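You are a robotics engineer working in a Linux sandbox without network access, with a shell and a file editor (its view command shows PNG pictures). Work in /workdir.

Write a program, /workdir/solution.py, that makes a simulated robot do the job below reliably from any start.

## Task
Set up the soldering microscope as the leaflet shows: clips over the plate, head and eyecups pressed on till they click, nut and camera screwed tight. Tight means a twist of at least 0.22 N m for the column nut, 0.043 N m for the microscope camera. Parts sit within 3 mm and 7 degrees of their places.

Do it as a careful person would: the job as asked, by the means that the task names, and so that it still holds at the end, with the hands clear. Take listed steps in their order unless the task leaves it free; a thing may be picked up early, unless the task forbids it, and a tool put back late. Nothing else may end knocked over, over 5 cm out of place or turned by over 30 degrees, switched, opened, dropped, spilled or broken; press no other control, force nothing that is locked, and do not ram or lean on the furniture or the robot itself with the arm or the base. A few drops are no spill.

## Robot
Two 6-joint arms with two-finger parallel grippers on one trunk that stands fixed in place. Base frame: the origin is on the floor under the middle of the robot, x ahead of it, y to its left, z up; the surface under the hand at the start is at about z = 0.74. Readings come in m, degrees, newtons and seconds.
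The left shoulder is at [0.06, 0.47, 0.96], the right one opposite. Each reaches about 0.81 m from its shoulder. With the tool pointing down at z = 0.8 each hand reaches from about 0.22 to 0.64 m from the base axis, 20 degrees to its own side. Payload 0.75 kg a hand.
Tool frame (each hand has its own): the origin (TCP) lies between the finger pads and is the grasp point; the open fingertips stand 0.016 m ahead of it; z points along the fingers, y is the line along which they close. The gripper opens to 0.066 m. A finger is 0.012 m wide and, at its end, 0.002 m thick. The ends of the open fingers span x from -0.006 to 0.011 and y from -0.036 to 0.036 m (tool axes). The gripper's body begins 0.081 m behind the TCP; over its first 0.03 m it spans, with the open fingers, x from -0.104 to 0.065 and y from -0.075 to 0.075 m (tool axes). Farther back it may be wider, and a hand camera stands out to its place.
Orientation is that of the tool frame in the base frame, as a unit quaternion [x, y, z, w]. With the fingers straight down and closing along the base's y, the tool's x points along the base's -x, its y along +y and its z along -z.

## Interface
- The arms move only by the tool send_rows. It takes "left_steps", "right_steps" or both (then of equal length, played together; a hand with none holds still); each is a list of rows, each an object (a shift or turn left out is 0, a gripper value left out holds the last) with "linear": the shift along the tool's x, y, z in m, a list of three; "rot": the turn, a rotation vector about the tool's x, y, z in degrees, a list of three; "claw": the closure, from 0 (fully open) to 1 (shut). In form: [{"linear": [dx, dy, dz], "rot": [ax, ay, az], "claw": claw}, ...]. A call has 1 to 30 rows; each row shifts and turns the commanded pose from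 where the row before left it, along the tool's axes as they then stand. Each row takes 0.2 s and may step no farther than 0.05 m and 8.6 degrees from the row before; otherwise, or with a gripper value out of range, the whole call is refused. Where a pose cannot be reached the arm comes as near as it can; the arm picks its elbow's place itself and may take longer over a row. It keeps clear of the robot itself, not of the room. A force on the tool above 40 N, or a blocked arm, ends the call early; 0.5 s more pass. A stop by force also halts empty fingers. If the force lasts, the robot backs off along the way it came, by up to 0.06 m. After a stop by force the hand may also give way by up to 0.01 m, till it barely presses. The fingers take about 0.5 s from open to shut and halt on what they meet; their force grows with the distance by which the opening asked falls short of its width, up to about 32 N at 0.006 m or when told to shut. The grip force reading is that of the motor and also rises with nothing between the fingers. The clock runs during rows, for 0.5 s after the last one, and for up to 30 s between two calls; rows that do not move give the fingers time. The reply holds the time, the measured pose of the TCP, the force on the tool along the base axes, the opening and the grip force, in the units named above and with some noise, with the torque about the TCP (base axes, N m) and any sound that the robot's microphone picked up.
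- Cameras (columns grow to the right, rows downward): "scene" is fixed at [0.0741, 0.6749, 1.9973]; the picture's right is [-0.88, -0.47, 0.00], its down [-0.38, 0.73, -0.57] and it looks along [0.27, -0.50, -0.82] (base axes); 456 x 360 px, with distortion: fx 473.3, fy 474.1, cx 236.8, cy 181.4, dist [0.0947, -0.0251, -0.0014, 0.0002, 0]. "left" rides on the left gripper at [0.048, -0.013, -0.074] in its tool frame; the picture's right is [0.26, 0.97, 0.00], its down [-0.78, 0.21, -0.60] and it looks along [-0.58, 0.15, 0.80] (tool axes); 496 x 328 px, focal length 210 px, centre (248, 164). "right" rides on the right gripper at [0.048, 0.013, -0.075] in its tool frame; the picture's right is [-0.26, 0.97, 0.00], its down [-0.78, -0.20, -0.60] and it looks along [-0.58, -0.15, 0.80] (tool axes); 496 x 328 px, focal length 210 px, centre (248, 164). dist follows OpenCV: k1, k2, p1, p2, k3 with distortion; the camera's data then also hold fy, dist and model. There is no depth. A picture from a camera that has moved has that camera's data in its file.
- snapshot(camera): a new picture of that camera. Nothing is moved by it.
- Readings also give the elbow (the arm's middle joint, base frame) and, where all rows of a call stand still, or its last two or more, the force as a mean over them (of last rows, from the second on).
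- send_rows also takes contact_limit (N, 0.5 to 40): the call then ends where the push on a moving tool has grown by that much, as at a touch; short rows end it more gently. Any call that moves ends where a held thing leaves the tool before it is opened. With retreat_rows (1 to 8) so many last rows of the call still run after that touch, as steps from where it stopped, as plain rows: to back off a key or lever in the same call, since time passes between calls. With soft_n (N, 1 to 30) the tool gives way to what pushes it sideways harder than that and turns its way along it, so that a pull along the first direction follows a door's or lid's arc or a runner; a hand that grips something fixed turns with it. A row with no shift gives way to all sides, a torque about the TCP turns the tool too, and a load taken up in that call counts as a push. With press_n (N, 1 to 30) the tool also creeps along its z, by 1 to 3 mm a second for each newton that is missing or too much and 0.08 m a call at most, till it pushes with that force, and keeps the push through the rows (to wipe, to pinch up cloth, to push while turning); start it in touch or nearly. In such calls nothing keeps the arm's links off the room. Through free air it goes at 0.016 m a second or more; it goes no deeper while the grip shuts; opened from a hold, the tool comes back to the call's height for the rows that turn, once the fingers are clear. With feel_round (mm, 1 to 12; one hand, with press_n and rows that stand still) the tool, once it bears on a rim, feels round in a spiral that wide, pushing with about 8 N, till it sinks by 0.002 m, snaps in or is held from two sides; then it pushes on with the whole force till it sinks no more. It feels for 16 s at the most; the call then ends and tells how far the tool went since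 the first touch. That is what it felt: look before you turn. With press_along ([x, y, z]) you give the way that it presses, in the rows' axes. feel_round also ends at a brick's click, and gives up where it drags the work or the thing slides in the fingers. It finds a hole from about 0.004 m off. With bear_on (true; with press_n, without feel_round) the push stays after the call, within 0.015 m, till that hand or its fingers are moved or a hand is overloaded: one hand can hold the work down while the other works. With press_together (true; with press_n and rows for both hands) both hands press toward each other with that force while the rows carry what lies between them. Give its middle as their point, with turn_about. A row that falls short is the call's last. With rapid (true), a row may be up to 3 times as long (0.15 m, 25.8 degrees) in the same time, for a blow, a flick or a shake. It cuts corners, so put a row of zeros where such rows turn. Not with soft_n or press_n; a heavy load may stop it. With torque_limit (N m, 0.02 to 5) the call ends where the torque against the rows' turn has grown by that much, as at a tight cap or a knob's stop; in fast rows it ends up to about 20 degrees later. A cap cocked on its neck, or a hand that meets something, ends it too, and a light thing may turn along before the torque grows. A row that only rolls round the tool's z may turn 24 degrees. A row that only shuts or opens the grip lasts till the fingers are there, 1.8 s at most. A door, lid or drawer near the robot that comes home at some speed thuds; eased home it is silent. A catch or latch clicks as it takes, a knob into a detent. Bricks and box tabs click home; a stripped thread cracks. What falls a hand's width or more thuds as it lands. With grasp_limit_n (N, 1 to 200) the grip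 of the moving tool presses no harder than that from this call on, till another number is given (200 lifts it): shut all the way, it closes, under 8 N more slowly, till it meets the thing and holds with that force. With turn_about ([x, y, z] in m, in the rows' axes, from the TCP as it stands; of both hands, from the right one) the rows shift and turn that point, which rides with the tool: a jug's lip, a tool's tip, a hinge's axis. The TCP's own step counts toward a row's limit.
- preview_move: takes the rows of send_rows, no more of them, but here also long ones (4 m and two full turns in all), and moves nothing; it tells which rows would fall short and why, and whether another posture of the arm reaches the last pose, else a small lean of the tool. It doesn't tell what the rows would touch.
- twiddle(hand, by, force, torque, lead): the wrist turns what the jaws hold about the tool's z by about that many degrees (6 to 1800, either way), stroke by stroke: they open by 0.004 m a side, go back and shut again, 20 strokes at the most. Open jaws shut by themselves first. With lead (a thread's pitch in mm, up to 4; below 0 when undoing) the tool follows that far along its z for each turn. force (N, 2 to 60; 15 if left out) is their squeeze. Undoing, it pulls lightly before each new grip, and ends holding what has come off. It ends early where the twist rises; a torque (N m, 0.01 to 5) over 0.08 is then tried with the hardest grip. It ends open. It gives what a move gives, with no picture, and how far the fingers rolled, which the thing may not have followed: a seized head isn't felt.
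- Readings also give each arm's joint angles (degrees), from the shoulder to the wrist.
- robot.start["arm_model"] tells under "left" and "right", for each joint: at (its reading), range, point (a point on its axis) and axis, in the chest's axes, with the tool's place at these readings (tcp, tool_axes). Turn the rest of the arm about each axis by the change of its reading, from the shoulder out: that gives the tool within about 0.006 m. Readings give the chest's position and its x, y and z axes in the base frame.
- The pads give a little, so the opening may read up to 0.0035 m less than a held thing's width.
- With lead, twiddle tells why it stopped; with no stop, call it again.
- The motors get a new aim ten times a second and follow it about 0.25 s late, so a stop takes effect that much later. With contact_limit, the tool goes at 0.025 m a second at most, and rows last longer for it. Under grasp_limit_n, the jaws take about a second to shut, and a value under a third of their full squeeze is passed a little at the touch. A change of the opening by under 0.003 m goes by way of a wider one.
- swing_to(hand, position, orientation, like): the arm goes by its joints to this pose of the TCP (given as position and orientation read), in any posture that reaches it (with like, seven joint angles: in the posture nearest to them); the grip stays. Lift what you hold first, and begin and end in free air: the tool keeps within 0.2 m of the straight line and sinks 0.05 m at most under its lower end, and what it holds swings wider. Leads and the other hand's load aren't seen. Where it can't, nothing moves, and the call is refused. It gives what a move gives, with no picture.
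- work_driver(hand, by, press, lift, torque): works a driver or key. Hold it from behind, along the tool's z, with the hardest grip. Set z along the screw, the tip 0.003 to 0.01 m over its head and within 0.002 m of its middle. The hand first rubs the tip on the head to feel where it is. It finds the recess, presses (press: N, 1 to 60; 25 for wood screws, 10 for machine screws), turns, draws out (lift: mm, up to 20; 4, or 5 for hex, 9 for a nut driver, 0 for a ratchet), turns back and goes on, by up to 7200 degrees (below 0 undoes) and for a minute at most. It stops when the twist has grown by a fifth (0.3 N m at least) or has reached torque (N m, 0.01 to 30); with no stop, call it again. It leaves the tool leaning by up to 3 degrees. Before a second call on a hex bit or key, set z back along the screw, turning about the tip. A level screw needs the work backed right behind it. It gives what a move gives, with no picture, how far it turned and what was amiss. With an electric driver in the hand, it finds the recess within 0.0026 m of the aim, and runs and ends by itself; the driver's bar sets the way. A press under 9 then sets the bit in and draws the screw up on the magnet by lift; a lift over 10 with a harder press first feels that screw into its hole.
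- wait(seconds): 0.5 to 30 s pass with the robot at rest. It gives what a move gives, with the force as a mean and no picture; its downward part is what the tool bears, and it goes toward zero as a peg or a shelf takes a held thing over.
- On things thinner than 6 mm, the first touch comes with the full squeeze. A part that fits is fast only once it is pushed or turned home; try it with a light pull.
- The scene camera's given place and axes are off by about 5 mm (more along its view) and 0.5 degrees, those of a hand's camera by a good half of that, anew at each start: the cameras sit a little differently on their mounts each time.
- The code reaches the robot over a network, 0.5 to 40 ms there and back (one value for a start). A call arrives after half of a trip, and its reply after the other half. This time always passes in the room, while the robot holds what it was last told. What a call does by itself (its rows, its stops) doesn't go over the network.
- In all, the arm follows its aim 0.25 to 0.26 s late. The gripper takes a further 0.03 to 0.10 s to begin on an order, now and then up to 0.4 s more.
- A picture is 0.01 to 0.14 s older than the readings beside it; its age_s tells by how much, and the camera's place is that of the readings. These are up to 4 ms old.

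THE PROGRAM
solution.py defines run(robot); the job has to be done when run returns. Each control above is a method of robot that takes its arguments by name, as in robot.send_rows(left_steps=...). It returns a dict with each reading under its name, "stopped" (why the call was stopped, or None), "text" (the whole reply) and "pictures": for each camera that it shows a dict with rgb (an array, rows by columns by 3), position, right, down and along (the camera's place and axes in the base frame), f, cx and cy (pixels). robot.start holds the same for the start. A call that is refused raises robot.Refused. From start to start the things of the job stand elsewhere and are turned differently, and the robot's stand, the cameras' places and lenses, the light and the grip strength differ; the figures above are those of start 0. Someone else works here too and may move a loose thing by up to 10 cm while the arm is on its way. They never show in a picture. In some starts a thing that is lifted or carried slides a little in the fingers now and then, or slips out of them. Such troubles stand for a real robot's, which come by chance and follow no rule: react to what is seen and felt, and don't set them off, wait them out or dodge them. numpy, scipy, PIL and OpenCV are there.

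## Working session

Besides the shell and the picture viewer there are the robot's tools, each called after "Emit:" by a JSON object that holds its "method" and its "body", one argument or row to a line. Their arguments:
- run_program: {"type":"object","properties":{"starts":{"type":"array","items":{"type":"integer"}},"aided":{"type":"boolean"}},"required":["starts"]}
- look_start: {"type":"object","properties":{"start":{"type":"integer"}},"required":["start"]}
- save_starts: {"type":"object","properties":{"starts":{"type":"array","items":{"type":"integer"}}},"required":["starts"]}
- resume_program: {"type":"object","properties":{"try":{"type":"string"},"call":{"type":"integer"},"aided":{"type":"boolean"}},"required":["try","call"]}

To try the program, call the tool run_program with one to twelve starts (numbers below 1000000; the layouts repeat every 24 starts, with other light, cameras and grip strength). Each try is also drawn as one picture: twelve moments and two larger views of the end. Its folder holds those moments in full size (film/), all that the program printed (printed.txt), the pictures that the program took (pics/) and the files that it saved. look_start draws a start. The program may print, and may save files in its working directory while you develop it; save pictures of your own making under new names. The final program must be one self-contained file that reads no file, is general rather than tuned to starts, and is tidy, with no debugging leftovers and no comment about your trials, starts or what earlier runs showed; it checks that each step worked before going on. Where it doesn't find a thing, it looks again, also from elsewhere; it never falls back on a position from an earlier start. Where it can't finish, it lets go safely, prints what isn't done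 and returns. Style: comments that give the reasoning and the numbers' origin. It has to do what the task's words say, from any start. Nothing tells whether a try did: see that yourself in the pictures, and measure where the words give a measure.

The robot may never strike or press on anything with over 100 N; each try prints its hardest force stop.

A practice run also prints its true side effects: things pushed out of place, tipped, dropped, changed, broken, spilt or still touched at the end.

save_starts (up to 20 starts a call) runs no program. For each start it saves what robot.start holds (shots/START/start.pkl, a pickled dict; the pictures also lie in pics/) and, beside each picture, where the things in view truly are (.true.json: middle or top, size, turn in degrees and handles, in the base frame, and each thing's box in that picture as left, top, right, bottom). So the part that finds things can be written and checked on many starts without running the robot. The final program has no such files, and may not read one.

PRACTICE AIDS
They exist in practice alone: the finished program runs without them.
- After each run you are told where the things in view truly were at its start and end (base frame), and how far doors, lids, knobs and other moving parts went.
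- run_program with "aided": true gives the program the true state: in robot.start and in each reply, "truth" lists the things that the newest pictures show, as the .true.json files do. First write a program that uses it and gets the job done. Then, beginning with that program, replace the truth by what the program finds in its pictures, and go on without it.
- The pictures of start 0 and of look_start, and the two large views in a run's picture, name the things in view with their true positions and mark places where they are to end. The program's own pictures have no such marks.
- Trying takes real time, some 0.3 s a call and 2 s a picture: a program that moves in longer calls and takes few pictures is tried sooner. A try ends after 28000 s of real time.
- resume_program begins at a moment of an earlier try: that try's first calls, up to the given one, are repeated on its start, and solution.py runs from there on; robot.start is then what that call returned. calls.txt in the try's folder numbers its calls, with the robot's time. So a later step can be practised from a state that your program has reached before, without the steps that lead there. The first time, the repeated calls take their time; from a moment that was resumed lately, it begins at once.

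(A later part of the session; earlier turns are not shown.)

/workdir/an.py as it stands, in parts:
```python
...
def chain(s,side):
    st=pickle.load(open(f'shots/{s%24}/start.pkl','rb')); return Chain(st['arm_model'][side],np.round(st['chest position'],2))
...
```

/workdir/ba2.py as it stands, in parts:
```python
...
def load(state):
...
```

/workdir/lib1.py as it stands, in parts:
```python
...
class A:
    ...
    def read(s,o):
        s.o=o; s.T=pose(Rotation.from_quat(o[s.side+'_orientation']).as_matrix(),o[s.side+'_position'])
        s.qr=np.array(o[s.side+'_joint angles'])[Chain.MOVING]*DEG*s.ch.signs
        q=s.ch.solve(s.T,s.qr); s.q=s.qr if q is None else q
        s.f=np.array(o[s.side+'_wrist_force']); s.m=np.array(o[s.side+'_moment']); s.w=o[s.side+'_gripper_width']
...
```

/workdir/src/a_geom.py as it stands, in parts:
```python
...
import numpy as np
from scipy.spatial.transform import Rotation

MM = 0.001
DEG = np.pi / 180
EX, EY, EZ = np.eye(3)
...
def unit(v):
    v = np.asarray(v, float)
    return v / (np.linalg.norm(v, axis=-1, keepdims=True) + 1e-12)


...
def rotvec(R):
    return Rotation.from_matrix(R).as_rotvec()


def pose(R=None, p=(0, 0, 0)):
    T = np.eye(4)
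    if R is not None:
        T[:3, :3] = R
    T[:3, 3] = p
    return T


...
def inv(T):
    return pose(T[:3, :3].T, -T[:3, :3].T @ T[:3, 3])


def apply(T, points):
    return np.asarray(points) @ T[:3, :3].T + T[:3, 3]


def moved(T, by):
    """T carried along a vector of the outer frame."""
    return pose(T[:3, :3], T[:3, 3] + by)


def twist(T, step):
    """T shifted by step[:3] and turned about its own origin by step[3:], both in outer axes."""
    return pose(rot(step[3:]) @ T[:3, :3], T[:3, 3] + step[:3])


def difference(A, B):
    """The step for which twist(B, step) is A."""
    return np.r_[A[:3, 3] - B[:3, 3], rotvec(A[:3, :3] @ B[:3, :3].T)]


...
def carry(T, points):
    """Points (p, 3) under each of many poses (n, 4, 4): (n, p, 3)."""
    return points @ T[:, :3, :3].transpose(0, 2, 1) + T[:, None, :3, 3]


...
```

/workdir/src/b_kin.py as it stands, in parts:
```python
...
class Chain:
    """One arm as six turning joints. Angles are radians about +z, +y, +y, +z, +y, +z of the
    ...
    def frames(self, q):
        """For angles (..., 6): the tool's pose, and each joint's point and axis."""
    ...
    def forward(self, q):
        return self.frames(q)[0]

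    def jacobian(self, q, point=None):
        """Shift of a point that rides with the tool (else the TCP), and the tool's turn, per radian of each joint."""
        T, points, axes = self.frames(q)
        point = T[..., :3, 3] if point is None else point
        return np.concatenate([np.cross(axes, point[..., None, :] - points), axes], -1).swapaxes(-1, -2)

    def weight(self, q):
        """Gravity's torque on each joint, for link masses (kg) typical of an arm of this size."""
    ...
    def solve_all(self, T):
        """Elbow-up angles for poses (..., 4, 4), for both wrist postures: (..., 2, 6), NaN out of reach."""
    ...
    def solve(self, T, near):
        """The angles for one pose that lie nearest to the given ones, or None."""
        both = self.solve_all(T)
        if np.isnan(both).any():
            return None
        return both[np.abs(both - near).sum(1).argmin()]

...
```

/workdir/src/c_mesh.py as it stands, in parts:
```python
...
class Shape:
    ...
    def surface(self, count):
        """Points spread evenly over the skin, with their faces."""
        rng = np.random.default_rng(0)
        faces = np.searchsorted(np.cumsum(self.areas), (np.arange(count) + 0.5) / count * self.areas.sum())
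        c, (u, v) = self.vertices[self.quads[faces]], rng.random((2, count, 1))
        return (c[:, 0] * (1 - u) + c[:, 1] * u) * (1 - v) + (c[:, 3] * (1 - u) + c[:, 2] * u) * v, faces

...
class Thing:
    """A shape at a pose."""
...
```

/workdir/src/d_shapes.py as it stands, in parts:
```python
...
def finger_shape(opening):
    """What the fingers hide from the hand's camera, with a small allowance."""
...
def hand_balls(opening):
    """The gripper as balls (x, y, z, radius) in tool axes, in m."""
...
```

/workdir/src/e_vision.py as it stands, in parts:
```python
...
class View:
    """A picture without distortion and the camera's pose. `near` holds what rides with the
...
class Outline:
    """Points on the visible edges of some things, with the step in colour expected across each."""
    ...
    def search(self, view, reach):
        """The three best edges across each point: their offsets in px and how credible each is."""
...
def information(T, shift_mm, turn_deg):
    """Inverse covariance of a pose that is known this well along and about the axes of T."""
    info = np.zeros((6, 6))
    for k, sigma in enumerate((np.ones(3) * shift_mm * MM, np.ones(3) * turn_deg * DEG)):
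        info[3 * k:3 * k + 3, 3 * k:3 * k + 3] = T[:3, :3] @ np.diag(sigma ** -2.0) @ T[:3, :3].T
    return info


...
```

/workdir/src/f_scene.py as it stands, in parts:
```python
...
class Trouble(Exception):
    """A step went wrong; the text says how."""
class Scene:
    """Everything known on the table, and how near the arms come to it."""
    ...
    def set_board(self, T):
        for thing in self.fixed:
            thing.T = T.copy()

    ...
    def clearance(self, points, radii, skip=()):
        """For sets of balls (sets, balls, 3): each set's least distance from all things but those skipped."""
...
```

```bash
cd /workdir; cat > t14.py <<'E'
exec(open('an.py').read())
L=pickle.load(open('runs/009_start0/log.pkl','rb'))
P=[e for e in L if 'pic' in e]
ims=[P[i]['pic']['rgb'][...,::-1] for i in (1,6,21,31,42,50,60,80,85)]
cv2.imwrite('v/a.png',np.vstack([np.hstack(ims[i:i+3]) for i in (0,3,6)]))
import glob
fs=sorted(glob.glob('runs/004_start0/pics/*_left.png'))[1:13]
ims=[cv2.imread(f) for f in fs]
cv2.imwrite('v/b.png',np.vstack([np.hstack(ims[i:i+3]) for i in (0,3,6,9)]))
E
python t14.py
```

```text
(no output)
```

View /workdir/v/a.png

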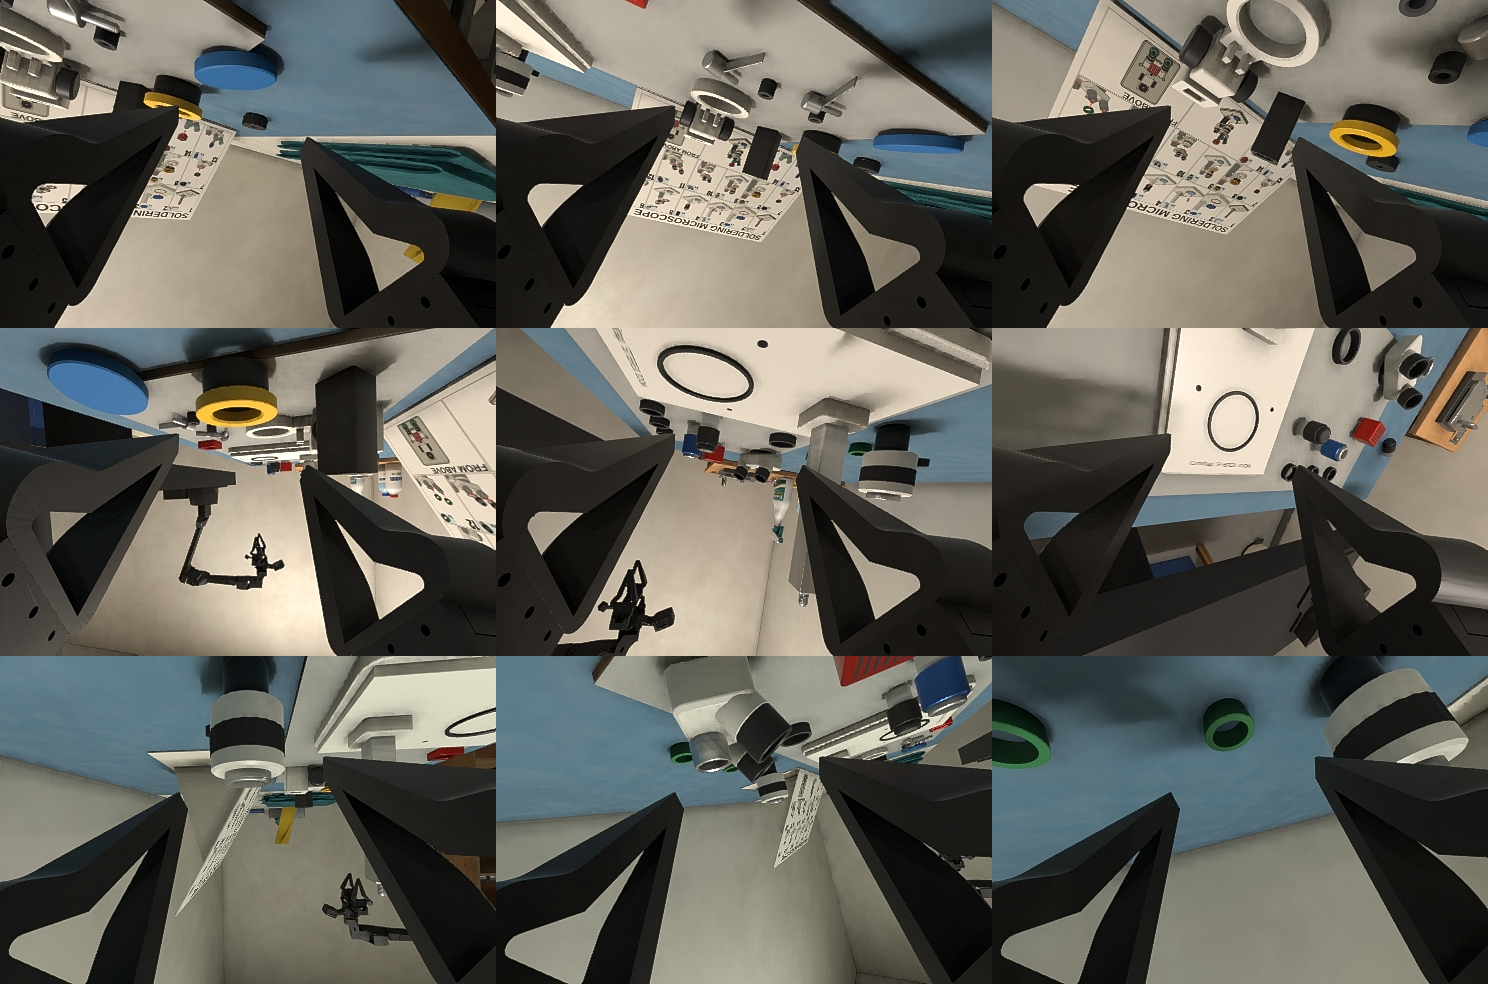

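View /workdir/v/b.png

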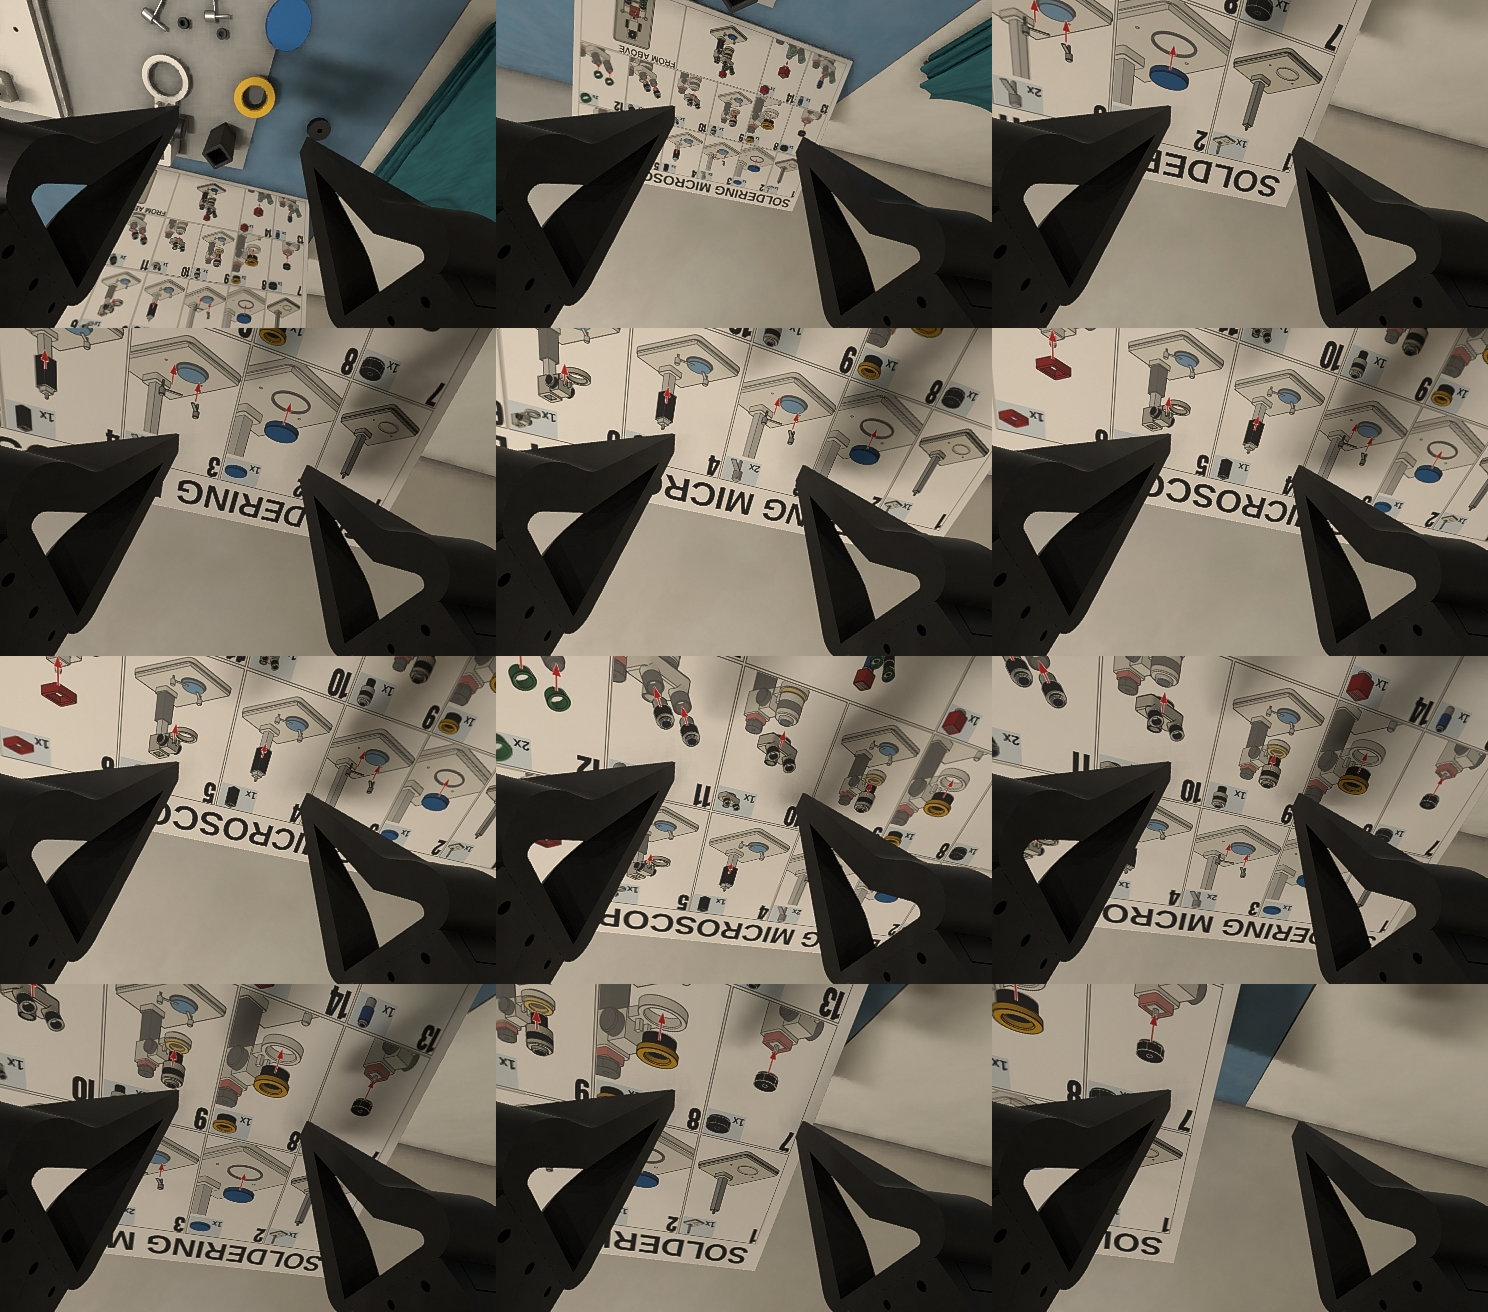

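```bash
cd /workdir; cat plot.py; cat > t14.py <<'E'
for f in ('a_geom','b_kin'): exec(open(f'src/{f}.py').read())
import pickle
np.set_printoptions(precision=2,suppress=True,linewidth=200)
st=pickle.load(open('shots/0/start.pkl','rb')); ch=Chain(st['arm_model']['left'],np.round(st['chest position'],2))
out=pickle.load(open('runs/010_start0/out.pkl','rb'))
qc=np.array([o[1] for o in out]); q=np.array([o[2] for o in out]); W=np.array([np.r_[o[5],o[6]] for o in out]); kind=np.array([o[0] for o in out])
tau=np.einsum('nij,ni->nj',ch.jacobian(q),W); g=ch.weight(q)
for j in range(6):
    A=np.c_[q[:,j]-qc[:,j],g[:,j],np.ones(len(q))]
    x,*_=np.linalg.lstsq(A,tau[:,j],rcond=None); print(j,x,'res',np.std(A@x-tau[:,j]),'sd',np.std(tau[:,j]))
from plot import *
s=np.flatnonzero(kind=='s').reshape(4,-1)
for k in (0,1):
  print(np.degrees(np.c_[qc[s[k]]-qc[s[k][0]-1],q[s[k]]-qc[s[k][0]-1]])[:,[0,6,1,7,2,8,3,9,4,10,5,11]][:24])
E
python t14.py
```

```text
import cv2,numpy as np
def panel(series,w=300,h=260,title='',xr=None,yr=None):
    im=np.full((h,w,3),255,'u1'); X=np.concatenate([np.asarray(s[0],float) for s in series]); Y=np.concatenate([np.asarray(s[1],float) for s in series])
    x0,x1=xr or (X.min(),X.max()); y0,y1=yr or (Y.min(),Y.max())
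    f=lambda x,y:(int(25+(x-x0)/(x1-x0+1e-9)*(w-35)),int(h-20-(y-y0)/(y1-y0+1e-9)*(h-40)))
    for r,ax in (((x0,x1),0),((y0,y1),1)):
        st=10**np.floor(np.log10((r[1]-r[0])/3+1e-9)); st*=5 if (r[1]-r[0])/st>20 else 2 if (r[1]-r[0])/st>8 else 1
        for v in np.arange(np.ceil(r[0]/st),np.floor(r[1]/st)+1)*st:
            a,b=(f(v,y0),f(v,y1)) if ax==0 else (f(x0,v),f(x1,v)); cv2.line(im,a,b,(150,150,150) if abs(v)<1e-9 else (225,225,225),1)
            cv2.putText(im,'%g'%round(v,4),(a[0]-8,h-5) if ax==0 else (0,a[1]+3),0,.33,(0,0,0),1)
    for k,s in enumerate(series):
        c=[(0,0,220),(0,150,0),(220,0,0),(0,150,220),(200,0,200),(120,120,0)][k%6]; P=[f(x,y) for x,y in zip(s[0],s[1])]
        for p in P: cv2.circle(im,p,2,c,-1)
        if len(s)<3: cv2.polylines(im,[np.array(P)],False,c,1,cv2.LINE_AA)
    cv2.putText(im,title,(30,13),0,.45,(0,0,0),1); return im
def grid(P,n):
    P=P+[P[0]*0+255]*(-len(P)%n); return np.vstack([np.hstack(P[i:i+n]) for i in range(0,len(P),n)])
0 [24.06  0.    0.01] res 0.3917541116810995 sd 0.3993828382591299
1 [40.9  -0.04 -0.01] res 1.1406837791868951 sd 1.2847403745198427
2 [23.85 -1.35  4.95] res 1.8626337604213883 sd 1.8871895836665264
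3 [ 8.7   0.09 -0.02] res 0.13033666223876272 sd 0.1352530384360842
4 [15.86 -0.43 -0.08] res 1.6041651845806366 sd 1.6100425373132046
5 [ 2.08  0.   -0.  ] res 0.032122679780462904 sd 0.03335803947291356
[[ 0.1  -0.17 -0.27  0.13 -0.23  0.89  0.2   0.26  0.2  -0.02  0.17 -0.19]
 [ 0.2  -0.01 -0.53  0.17 -0.47  0.5   0.4   0.26  0.4   0.32  0.33 -0.03]
 [ 0.3  -0.01 -0.8   0.13 -0.7   0.39  0.6   0.53  0.6   0.41  0.5   0.47]
 [ 0.4   0.23 -1.07  0.17 -0.93  0.06  0.8   0.68  0.8   0.62  0.67  0.66]
 [ 0.5   0.22 -1.33  0.11 -1.17 -0.2   1.    0.92  1.    0.98  0.83  0.57]
 [ 0.6   0.35 -1.6  -0.31 -1.4  -0.32  1.2   1.14  1.2   1.09  1.    0.63]
 [ 0.53  0.32 -1.4  -0.28 -1.22 -0.46  1.05  1.16  1.05  1.09  0.88  0.6 ]
 [ 0.45  0.32 -1.2  -0.26 -1.05 -0.5   0.9   1.16  0.9   1.11  0.75  0.7 ]
 [ 0.38  0.35 -1.   -0.28 -0.88 -0.51  0.75  0.74  0.75  0.81  0.63  0.76]
 [ 0.3   0.38 -0.8  -0.35 -0.7  -0.23  0.6   0.67  0.6   0.36  0.5   0.22]
 [ 0.23  0.16 -0.6  -0.31 -0.52 -0.22  0.45  0.65  0.45  0.43  0.38  0.24]
 [ 0.15  0.19 -0.4  -0.2  -0.35 -0.25  0.3   0.36  0.3   0.52  0.25  0.37]
 [ 0.08  0.12 -0.2  -0.2  -0.18 -0.07  0.15  0.38  0.15  0.23  0.13  0.28]
 [ 0.    0.1   0.   -0.07  0.    0.32  0.    0.21  0.   -0.09  0.   -0.01]
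 [-0.07  0.01  0.2   0.35  0.17  0.29 -0.15  0.25 -0.15 -0.11 -0.12 -0.26]
 [-0.15 -0.02  0.4   0.52  0.35  0.54 -0.3  -0.01 -0.3  -0.48 -0.25 -0.19]
 [-0.22 -0.11  0.6   0.94  0.52  0.78 -0.45 -0.32 -0.45 -0.37 -0.37 -0.28]
 [-0.3  -0.09  0.8   0.93  0.7   1.12 -0.6  -0.44 -0.6  -0.73 -0.5  -0.22]
 [-0.37 -0.13  1.    1.05  0.87  1.15 -0.75 -0.62 -0.75 -0.68 -0.62 -0.31]
 [-0.45 -0.29  1.2   1.3   1.05  1.34 -0.9  -0.72 -0.9  -0.8  -0.75 -0.9 ]
 [-0.52 -0.34  1.4   1.34  1.22  1.44 -1.05 -0.87 -1.05 -0.85 -0.87 -1.  ]
 [-0.6  -0.36  1.6   1.56  1.4   1.77 -1.2  -0.87 -1.2  -1.4  -1.   -1.01]
 [-0.52 -0.35  1.4   1.61  1.22  1.8  -1.05 -0.9  -1.05 -1.37 -0.87 -1.  ]
 [-0.45 -0.37  1.2   1.6   1.05  1.61 -0.9  -0.95 -0.9  -0.95 -0.75 -1.  ]]
[[ 0.1  -0.06 -0.27  0.37 -0.23  0.62  0.2   0.03  0.2   0.25  0.17  0.14]
 [ 0.2  -0.03 -0.53  0.39 -0.47  0.26  0.4   0.25  0.4   0.34  0.33  0.24]
 [ 0.3  -0.03 -0.8   0.4  -0.7  -0.07  0.6   0.68  0.6   0.78  0.5   0.38]
 [ 0.4   0.1  -1.07  0.41 -0.93 -0.22  0.8   0.76  0.8   0.88  0.67  0.6 ]
 [ 0.5   0.4  -1.33  0.35 -1.17 -0.38  1.    0.79  1.    1.05  0.83  0.92]
 [ 0.6   0.43 -1.6   0.3  -1.4  -0.38  1.2   0.91  1.2   0.87  1.    0.92]
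 [ 0.52  0.39 -1.4   0.31 -1.22 -0.5   1.05  1.04  1.05  0.77  0.87  0.85]
 [ 0.45  0.4  -1.2   0.21 -1.05 -0.33  0.9   0.93  0.9   0.57  0.75  0.94]
 [ 0.37  0.42 -1.    0.21 -0.87 -0.2   0.75  0.86  0.75  0.47  0.62  0.55]
 [ 0.3   0.38 -0.8   0.27 -0.7  -0.31  0.6   0.63  0.6   0.76  0.5   0.42]
 [ 0.22  0.37 -0.6   0.27 -0.52 -0.26  0.45  0.66  0.45  0.6   0.37  0.3 ]
 [ 0.15  0.26 -0.4   0.19 -0.35 -0.07  0.3   0.47  0.3   0.4   0.25  0.13]
 [ 0.07  0.2  -0.2   0.16 -0.17  0.02  0.15  0.52  0.15  0.12  0.12 -0.07]
 [ 0.    0.16  0.    0.5   0.   -0.06  0.    0.03  0.    0.21  0.   -0.  ]
 [-0.08  0.14  0.2   0.58  0.18  0.6  -0.15  0.06 -0.15 -0.19 -0.13 -0.13]
 [-0.15  0.03  0.4   0.9   0.35  0.7  -0.3  -0.14 -0.3  -0.37 -0.25 -0.24]
 [-0.23 -0.14  0.6   0.9   0.53  1.06 -0.45 -0.08 -0.45 -0.56 -0.38 -0.55]
 [-0.3  -0.16  0.8   1.31  0.7   1.24 -0.6  -0.56 -0.6  -0.46 -0.5  -0.73]
 [-0.38 -0.29  1.    1.47  0.88  1.14 -0.75 -0.54 -0.75 -0.51 -0.62 -0.71]
 [-0.45 -0.44  1.2   1.54  1.05  1.74 -0.9  -0.58 -0.9  -1.16 -0.75 -0.96]
 [-0.53 -0.4   1.4   1.65  1.23  1.76 -1.05 -0.73 -1.05 -0.94 -0.88 -0.95]
 [-0.6  -0.49  1.6   2.14  1.4   1.95 -1.2  -1.06 -1.2  -1.28 -1.   -1.12]
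 [-0.53 -0.46  1.4   2.22  1.23  1.82 -1.05 -1.09 -1.05 -1.01 -0.88 -1.06]
 [-0.45 -0.43  1.2   2.29  1.05  1.66 -0.9  -1.16 -0.9  -0.84 -0.75 -0.5 ]]
```

```bash
cd /workdir; cat > src/g_arm.py <<'E'


# ---------------------------------------------------------------- knowing where a hand truly is

class Calibration:
    """What lies between the motors' readings and the true poses of tool and camera: the place of
    the arm's foot, an offset in each joint and the camera's seat on the gripper."""

    def __init__(self, chain, mount):
        self.chain, self.given = chain, mount
        self.samples = []
        # The stated errors of joints (some degrees) and mount (some mm); the foot's allowance
        # also takes up the scene camera's error in placing the board.
        self.prior = np.zeros((18, 18))
        self.prior[:6, :6] = information(np.eye(4), 12, 0.8)
        self.prior[6:12, 6:12] = np.eye(6) / (2 * DEG) ** 2
        self.prior[12:, 12:] = information(mount, (3, 3, 6), 0.3)
        self.spread = np.linalg.inv(self.prior)
        self.set(np.zeros(18))

    def set(self, values):
        foot = pose(None, self.chain.shoulder)
        self.values, self.offsets = values, values[6:12]
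        self.base, self.mount = twist(foot, values[:6]) @ inv(foot), twist(self.given, values[12:])

    def tool(self, q):
        return self.base @ self.chain.forward(q + self.offsets)

    def slopes(self, q):
        """How the camera's pose changes with each of the 18 values."""
        T = self.tool(q)
        eye, J = (T @ self.mount)[:3, 3], np.zeros((6, 18))
        J[:, :6] = np.eye(6)
        J[:3, 3:6] = np.cross(eye - self.chain.shoulder, np.eye(3))
        J[:, 6:12] = np.kron(np.eye(2), self.base[:3, :3]) @ self.chain.jacobian(q + self.offsets, apply(inv(self.base), eye))
        J[:, 12:] = np.kron(np.eye(2), T[:3, :3])
        return J

    def doubt(self, q):
        """Covariance of the camera's pose as the readings give it."""
        J = self.slopes(q)
        return J @ self.spread @ J.T + UNMODELLED

    def learn(self, views):
        """Takes in views whose cameras were fitted to the scene. Those that disagree with the rest count little."""
        self.samples = [v for v in self.samples if v not in views] + list(views)
        for _ in range(4):
            held, pull = self.prior.copy(), -self.prior @ self.values
            for view in self.samples:
                J, miss = self.slopes(view.q), difference(view.T, self.tool(view.q) @ self.mount)
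                weight = np.linalg.inv(view.covariance + UNMODELLED)
                if len(self.samples) > 3:
                    weight /= 1 + miss @ weight @ miss / 20
                held, pull = held + J.T @ weight @ J, pull + J.T @ weight @ miss
            self.spread = np.linalg.inv(held)
            self.set(self.values + self.spread @ pull)


UNMODELLED = np.diag([0.4 * MM] * 3 + [0.1 * DEG] * 3) ** 2      # the scatter that the 18 values leave


# ---------------------------------------------------------------- moving a soft arm

class Slack:
    """A joint comes to rest short of its command: by its sag under the arm's weight, and by friction
    against the way it last went. A Kalman filter for each joint follows sag, friction and a rest."""

    def __init__(self):
        self.state = np.array([[0, 0.15, 0.15, 0, 0, 0], [0.22, 0.85, 0.35, 0.15, 0.12, 0.15], [0] * 6]).T * DEG
        self.spread = np.array([np.diag([0.03, 0.1, 0.1]) ** 2 * DEG ** 2] * 6)

    def terms(self, weight, way):
        return np.stack([weight, -way, np.ones_like(way)], -1)

    def lag(self, weight, way):
        return (self.terms(weight, way) * self.state).sum(-1)

    def forget(self, amount):
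        self.spread += np.diag([0, 0.04, 0.08]) ** 2 * DEG ** 2 * amount

    def learn(self, weight, way, lag):
        h = self.terms(weight, way)
        pull = np.einsum("jab,jb->ja", self.spread, h)
        gain = pull / ((pull * h).sum(1) + (0.13 * DEG) ** 2)[:, None] * np.abs(way)[:, None]
        self.state += gain * np.clip(lag - self.lag(weight, way), -0.6 * DEG, 0.6 * DEG)[:, None]
        self.spread -= gain[:, :, None] * pull[:, None, :]


class Arm:
    WIDEST = 66 * MM
    STIFFNESS = np.array([43, 265, 227, 10, 37, 10.0])      # N m per radian of each joint's servo

    def __init__(self, robot, side, scene):
        self.robot, self.side, self.scene = robot, side, scene
        self.chain = Chain(robot.start["arm_model"][side], scene.trunk.T[:3, 3])
        self.read(robot.start)
        self.cal = Calibration(self.chain, inv(self.chain.forward(self.q)) @ View(robot.start["pictures"][side]).T)
        self.slack = Slack()
        self.command = None                     # joint angles last asked for; None once unknown
        self.local = np.eye(4)                  # what the latest picture adds to the calibration
        self.held, self.hold = None, None       # a part, and its pose in the tool's axes
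        outward = np.sign(self.chain.shoulder[1])
        self.parking = np.array([25 * outward, -25, 100, 0, 90, 0]) * DEG

    # -------- readings

    def read(self, reply):
        self.reply = reply
        T = pose(Rotation.from_quat(reply[self.side + "_orientation"]).as_matrix(), reply[self.side + "_position"])
        coarse = np.array(reply[self.side + "_joint angles"])[Chain.MOVING] * DEG * self.chain.signs
        # The pose is read more finely than the joints, and agrees with them except near a singular posture.
        fine = self.chain.solve(T, coarse)
        self.q = fine if fine is not None and np.abs(fine - coarse).max() < 1.5 * DEG else coarse
        self.opening = reply[self.side + "_gripper_width"]
        if getattr(self, "held", None) is not None:
            self.held.T = self.tool() @ self.hold

    def tool(self, q=None):
        return self.local @ self.cal.tool(self.q if q is None else q)

    def angles(self, T):
        """Joint readings at which the tool is truly at these poses, the wrist bent the usual way."""
        return self.chain.solve_all(inv(self.local @ self.cal.base) @ T)[..., 0, :] - self.cal.offsets

    def room(self, q):
        """Degrees left to a joint's stop or to a straight wrist, at which its rolls would race."""
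        return np.minimum(self.chain.room(q), np.nan_to_num(np.degrees(q[..., 4]) - 8, nan=-99))

    def look(self):
        view = View(self.robot.snapshot(camera=self.side)["pictures"][self.side])
        view.arm, view.q = self, self.q.copy()
        view.near = [Thing(finger_shape(self.opening), inv(self.cal.mount), "fingers")]
        self.expect(view)
        return view

    def expect(self, view):
        """Puts a view's camera where the readings have it."""
        view.T = self.cal.tool(view.q) @ self.cal.mount
        view.prior, view.info = view.T.copy(), np.linalg.inv(self.cal.doubt(view.q))

    # -------- commands

    def call(self, method, **arguments):
        reply = method(**arguments)
        self.read(reply)
        if reply["stopped"]:
            self.command = None
            raise Trouble(f"the {self.side} arm was stopped: {reply['stopped']}")

    def anchor(self):
        """Rows are steps from the last command; this makes that command known. For free air only."""
        command = self.q - self.slack.lag(self.chain.weight(self.q), np.zeros(6))
        T = self.chain.forward(command)
        self.call(self.robot.swing_to, hand=self.side, position=T[:3, 3].tolist(),
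                  orientation=Rotation.from_matrix(T[:3, :3]).as_quat().tolist())
        self.command = command

    def play(self, path, push=None, free=True, **limits):
        """Leads the joints along a path of readings, one a row. `push` is a torque (N m, per row and
        joint) that they are to exert on top. A joint with nowhere to go is left in the middle of
        its friction, where it stays put."""
        path = np.atleast_2d(path)
        ways, way, reached = [], np.zeros(6), self.q
        for q in path:
            going = np.abs(q - reached) > 0.03 * DEG
            way, reached = np.where(going, np.sign(q - reached), way), np.where(going, q, reached)
            ways.append(way)
        commands = path - self.slack.lag(self.chain.weight(path), np.array(ways))
        if push is not None:
            commands = commands + push / self.STIFFNESS
        known = self.command is not None
        last = self.command if known else self.q - self.slack.lag(self.chain.weight(self.q), np.zeros(6))
        rows = []
        for command in commands:
            whole = difference(self.chain.forward(command), self.chain.forward(last))
            pieces = int(max(np.linalg.norm(whole[:3]) / 0.046, np.linalg.norm(whole[3:]) / (8.2 * DEG))) + 1
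            along = self.chain.forward(np.linspace(last, command, pieces + 1))
            steps = [inv(a) @ b for a, b in zip(along, along[1:])]
            rows += [{"linear": D[:3, 3].tolist(), "rot": (rotvec(D[:3, :3]) / DEG).tolist()} for D in steps]
            last = command
        for first in range(0, len(rows), 30):
            self.call(self.robot.send_rows, **{self.side + "_steps": rows[first:first + 30]}, **limits)
        self.command = last
        self.adrift = getattr(self, "adrift", False) or not known
        if free:
            self.slack.learn(self.chain.weight(self.q), way, self.q - last)

    def straight(self, T, step):
        """The joints' path for a straight move of the tool, `step` m a row."""
        here = self.tool()
        whole = difference(T, here)
        count = int(max(np.linalg.norm(whole[:3]), 0.2 * np.linalg.norm(whole[3:])) / step) + 1
        path = self.angles(np.array([twist(here, whole * k / count) for k in range(1, count + 1)]))
        if np.isnan(path).any() or np.abs(np.diff(np.vstack([self.q, path]), axis=0)).max() > 40 * DEG:
            raise Trouble(f"the {self.side} arm does not reach that far")
        return path

    def line(self, T, step=15 * MM, free=True):
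        self.play(self.straight(T, step), free=free)

    def settle(self, T, point, within, tries=5):
        """Nudges the tool to T until a point (in tool axes) is that near its place. Returns the miss."""
        for attempt in range(tries + 1):
            miss = np.linalg.norm(apply(self.tool(), point) - apply(T, point))
            if miss < within or attempt == tries:
                return miss
            aim = self.straight(T, 1.0)[-1]
            # Each joint that moves adds its own scatter, so those that are nearly right stay.
            lever = np.linalg.norm(self.chain.jacobian(self.q, apply(self.chain.forward(self.q), point))[:3], axis=0)
            self.slack.forget(0.1)
            self.play(np.where(np.abs(aim - self.q) * np.maximum(lever, 0.04) > 0.35 * within, aim, self.q))

    def grip(self, opening, **limits):
        row = {"claw": float(np.clip(1 - opening / self.WIDEST, 0, 1))}
        self.call(self.robot.send_rows, **{self.side + "_steps": [row]}, **limits)

    # -------- keeping clear

    def gaps(self, q, opening, cargo=None, skip=()):
        """For postures (n, 6): how near the hand, the forearm and points that ride with the tool come to anything."""
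        T, joints, _ = self.chain.frames(q + self.cal.offsets)
        balls = hand_balls(opening)
        if cargo is not None:
            balls = np.vstack([balls, np.c_[cargo, np.zeros(len(cargo))]])
        links = np.concatenate([np.linspace(joints[:, 2], joints[:, 4], 8, axis=1),
                                np.linspace(joints[:, 1], joints[:, 2], 6, axis=1)[:, 3:5]], 1)
        points = np.concatenate([carry(T, balls[:, :3]), links], 1)
        radii = np.r_[balls[:, 3], [32 * MM] * links.shape[1]]
        return self.scene.clearance(apply(self.local @ self.cal.base, points), radii, skip)

    def route(self, goal):
        """A path of readings to the goal: the shortest way over raised postures that keeps clear."""
        cargo = None if self.held is None else apply(self.hold, self.held.shape.surface(60)[0])

        def gaps(q):
            return self.gaps(q, self.opening, cargo, [self.held])

        def extent(a, b):
            return np.abs(b - a) @ [0.5, 0.45, 0.35, 0.12, 0.2, 0.08]       # how far the hand's parts go, at most

        nodes = [self.q, goal]
        for q in (self.q, goal):
            T = self.tool(q)
            inward = unit((self.chain.shoulder - T[:3, 3]) * [1, 1, 0])
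            nodes += [self.angles(moved(T, up * EZ + back * inward))
                      for up, back in ((.04, 0), (.1, 0), (.2, 0), (.05, .05), (.12, .1), (.25, .15))]
            nodes += [np.r_[q[0], self.parking[1:3], q[3:]], np.r_[q[0], self.parking[1:]]]
        nodes = np.array(nodes[:2] + [q for q in nodes[2:] if self.room(q) > 3])
        own = gaps(nodes)
        length = np.array([[extent(a, b) + 0.03 for b in nodes] for a in nodes])
        legs = {}
        while True:
            total, before = dijkstra(length, indices=0, return_predecessors=True)
            if not np.isfinite(total[1]):
                raise Trouble(f"the {self.side} arm finds no free way")
            stops = [1]
            while stops[0] != 0:
                stops.insert(0, before[stops[0]])
            for a, b in zip(stops, stops[1:]):
                if (a, b) not in legs:
                    u = np.linspace(0, 1, int(length[a, b] / 0.015) + 2)
                    q = nodes[a] + u[:, None] * (nodes[b] - nodes[a])
                    # 16 mm cover the lag in motion; next to a tight start or goal less has to do.
                    need = np.full(len(u), 16 * MM)
                    for end, far in ((a, u), (b, 1 - u)):
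                        if end < 2:
                            need = np.minimum(need, own[end] - 2 * MM + 0.1 * far * length[a, b])
                    legs[a, b] = q, gaps(q)
                    if (legs[a, b][1] < need).any():
                        length[a, b] = np.inf
                        break
            else:
                return np.vstack([self.paced(*legs[leg]) for leg in zip(stops, stops[1:])])

    def paced(self, q, gaps):
        """Rows along a leg: full speed in the open, slower near things and at both ends."""
        T = self.chain.forward(q)
        steps = np.array([difference(b, a) for a, b in zip(T, T[1:])])
        cost = np.maximum(np.linalg.norm(steps[:, :3], axis=1) / 0.04, np.linalg.norm(steps[:, 3:], axis=1) / (7.5 * DEG))
        cost = np.maximum(cost, np.abs(np.diff(q, axis=0)).max(1) / (12 * DEG))
        cost = np.r_[0, np.cumsum(cost * np.clip(28 * MM / np.maximum(gaps[1:], MM), 1, 2.5) + 1e-9)]
        count = int(cost[-1]) + 2
        sizes = np.minimum(1, 0.5 + np.minimum(np.arange(count), np.arange(count)[::-1]))
        marks = np.cumsum(sizes) / sizes.sum() * cost[-1]
        return np.stack([np.interp(marks, cost, column) for column in q.T], 1)

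    def travel(self, goal):
        """Goes through free air to a posture, or to the posture for a pose."""
        self.local = np.eye(4)
        goal = self.angles(goal) if goal.ndim == 2 else goal
        if self.room(goal) < 0:
            raise Trouble(f"the {self.side} arm does not reach that far")
        if self.command is None or self.adrift:
            self.anchor()
            self.adrift = False
        self.slack.forget(min(1.0, np.abs(goal - self.q).max() / (20 * DEG)))
        self.play(self.route(goal))
        if np.abs(self.q - goal).max() > 4 * DEG:
            self.command = None
            raise Trouble(f"the {self.side} arm fell short")

    def park(self):
        if np.abs(self.q - self.parking).max() > 4 * DEG:
            self.travel(self.parking)
E
sed -i 's/^from scipy.spatial.transform import Rotation/from scipy.sparse.csgraph import dijkstra\nfrom scipy.spatial.transform import Rotation/' src/a_geom.py
python - <<'E'
import re
s=open('/workdir/src/g_arm.py').read()
s=s.replace('''        self.read(robot.start)
        self.cal =''','''        self.held, self.hold = None, None       # a part, and its pose in the tool's axes
        self.read(robot.start)
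        self.cal =''').replace('''        self.held, self.hold = None, None       # a part, and its pose in the tool's axes
        outward''','''        outward''').replace('if getattr(self, "held", None) is not None','if self.held is not None')
s=s.replace('''        self.command = None                     # joint angles last asked for; None once unknown
''','''        self.command, self.anchored = None, False       # joint angles last asked for: guessed (None) or known
''').replace('''            self.command = None
            raise Trouble(f"the {self.side} arm was''','''            self.command, self.anchored = None, False
            raise Trouble(f"the {self.side} arm was''').replace('''        self.command = command

    def play''','''        self.command, self.anchored = command, True

    def play''').replace('''        known = self.command is not None
        last = self.command if known else self.q - self.slack.lag(self.chain.weight(self.q), np.zeros(6))
''','''        last = self.resting() if self.command is None else self.command
''').replace('''        self.adrift = getattr(self, "adrift", False) or not known
''','').replace('''        if self.command is None or self.adrift:
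            self.anchor()
            self.adrift = False
''','''        if not self.anchored:
            self.anchor()
''').replace('''            self.command = None
            raise Trouble(f"the {self.side} arm fell''','''            self.command, self.anchored = None, False
            raise Trouble(f"the {self.side} arm fell''').replace('''    def anchor(self):''','''    def resting(self):
        """The command under which the arm stays as it is and exerts nothing."""
        return self.q - self.slack.lag(self.chain.weight(self.q), np.zeros(6))

    def anchor(self):''').replace('''        command = self.q - self.slack.lag(self.chain.weight(self.q), np.zeros(6))
        T =''','''        command = self.resting()
        T =''')
open('/workdir/src/g_arm.py','w').write(s)
E
cat > lib.py <<'E'
import glob,pickle,sys,json,os
for f in sorted(glob.glob('/workdir/src/*.py')): exec(compile(open(f).read(),f,'exec'))
np.set_printoptions(precision=2,suppress=True,linewidth=200)
exec(open('/workdir/dbg_common.py').read())
E
cat > dbg_common.py <<'E'
def draw(v,things,wanted,s=2):
    im=cv2.resize((255*(v.rgb[...,::-1]/255.)**.75).astype('u1'),None,fx=s,fy=s,interpolation=cv2.INTER_CUBIC)
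    o=Outline(v,things,list(wanted),spacing=2); off,cr=o.search(v,2); ok=((cr>.2)&(np.abs(off)<.9)).any(1)
    for p,su,k in zip(o.uv,o.sure,ok): cv2.circle(im,tuple(((p+.5)*s*16-8).astype(int)),14,((0,255,0) if su else (255,255,0)) if k else ((0,0,255) if su else (255,0,255)),-1,cv2.LINE_AA,4)
    return im
def tile(P,n):
    h=max(p.shape[0] for p in P); w=max(p.shape[1] for p in P)
    P=[np.pad(p,((0,h-p.shape[0]),(0,w-p.shape[1]),(0,0))) for p in P]
    P=P+[P[0]*0+255]*(-len(P)%n); return np.vstack([np.hstack(P[i:i+n]) for i in range(0,len(P),n)])
def mmdeg(d): return np.r_[d[:3]/MM,d[3:]/DEG]
STANDS={0:(.442,-.099),1:(.342,.05),22:(.342,.05),5:(.442,-.049),7:(.442,.05),11:(.442,.05),8:(.342,.15),13:(.342,.15),9:(.392,.05),18:(.392,.05),10:(.392,-.2),16:(.392,-.2),20:(.392,-.2),15:(.392,.1),23:(.392,.1),19:(.392,-.1)}
def stand_of(s): return np.r_[STANDS.get(s%24,(.392,0)),.748]
class Fake:
    def __init__(s,n): s.start=pickle.load(open(f'/workdir/shots/{n}/start.pkl','rb'))
E
cat > t14.py <<'E'
exec(open('lib.py').read())
r=Fake(0); sc=Scene(np.round(r.start['chest position'],2)); sc.set_board(pose(None,stand_of(0)))
for side in ('left','right'):
    a=Arm(r,side,sc); print(a.tool(a.parking)[:3], np.degrees(a.chain.limits).T)
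    t=time.time(); p=a.route(a.parking); print(len(p),time.time()-t)
    # check the slopes
    q=a.q; J=a.cal.slopes(q); T0=a.cal.tool(q)@a.cal.mount; N=np.zeros((6,18))
    for k in range(18):
        v=np.zeros(18); v[k]=1e-5; a.cal.set(v); N[:,k]=difference(a.cal.tool(q)@a.cal.mount,T0)/1e-5
    print(np.abs(N-J).max())
ims=[]
for s in (0,1,8,10,15,20):
    ims.append(Fake(s).start['pictures']['scene']['rgb'][...,::-1])
cv2.imwrite('v/a.png',tile(ims,3))
E
python t14.py
```

```text
[[-0.88 -0.42  0.23  0.3 ]
 [-0.41  0.91  0.11  0.58]
 [-0.26  0.   -0.97  1.14]] [[-175. -104.    2. -175. -105. -175.]
 [ 175.   70.  178.  175.  126.  175.]]
17 0.02304673194885254
2.1159981009599704e-06
[[-0.88  0.42  0.23  0.3 ]
 [ 0.41  0.91 -0.11 -0.58]
 [-0.26  0.   -0.97  1.14]] [[-175. -104.    2. -175. -105. -175.]
 [ 175.   70.  178.  175.  126.  175.]]
11 0.016827106475830078
1.2766824422083545e-06
```

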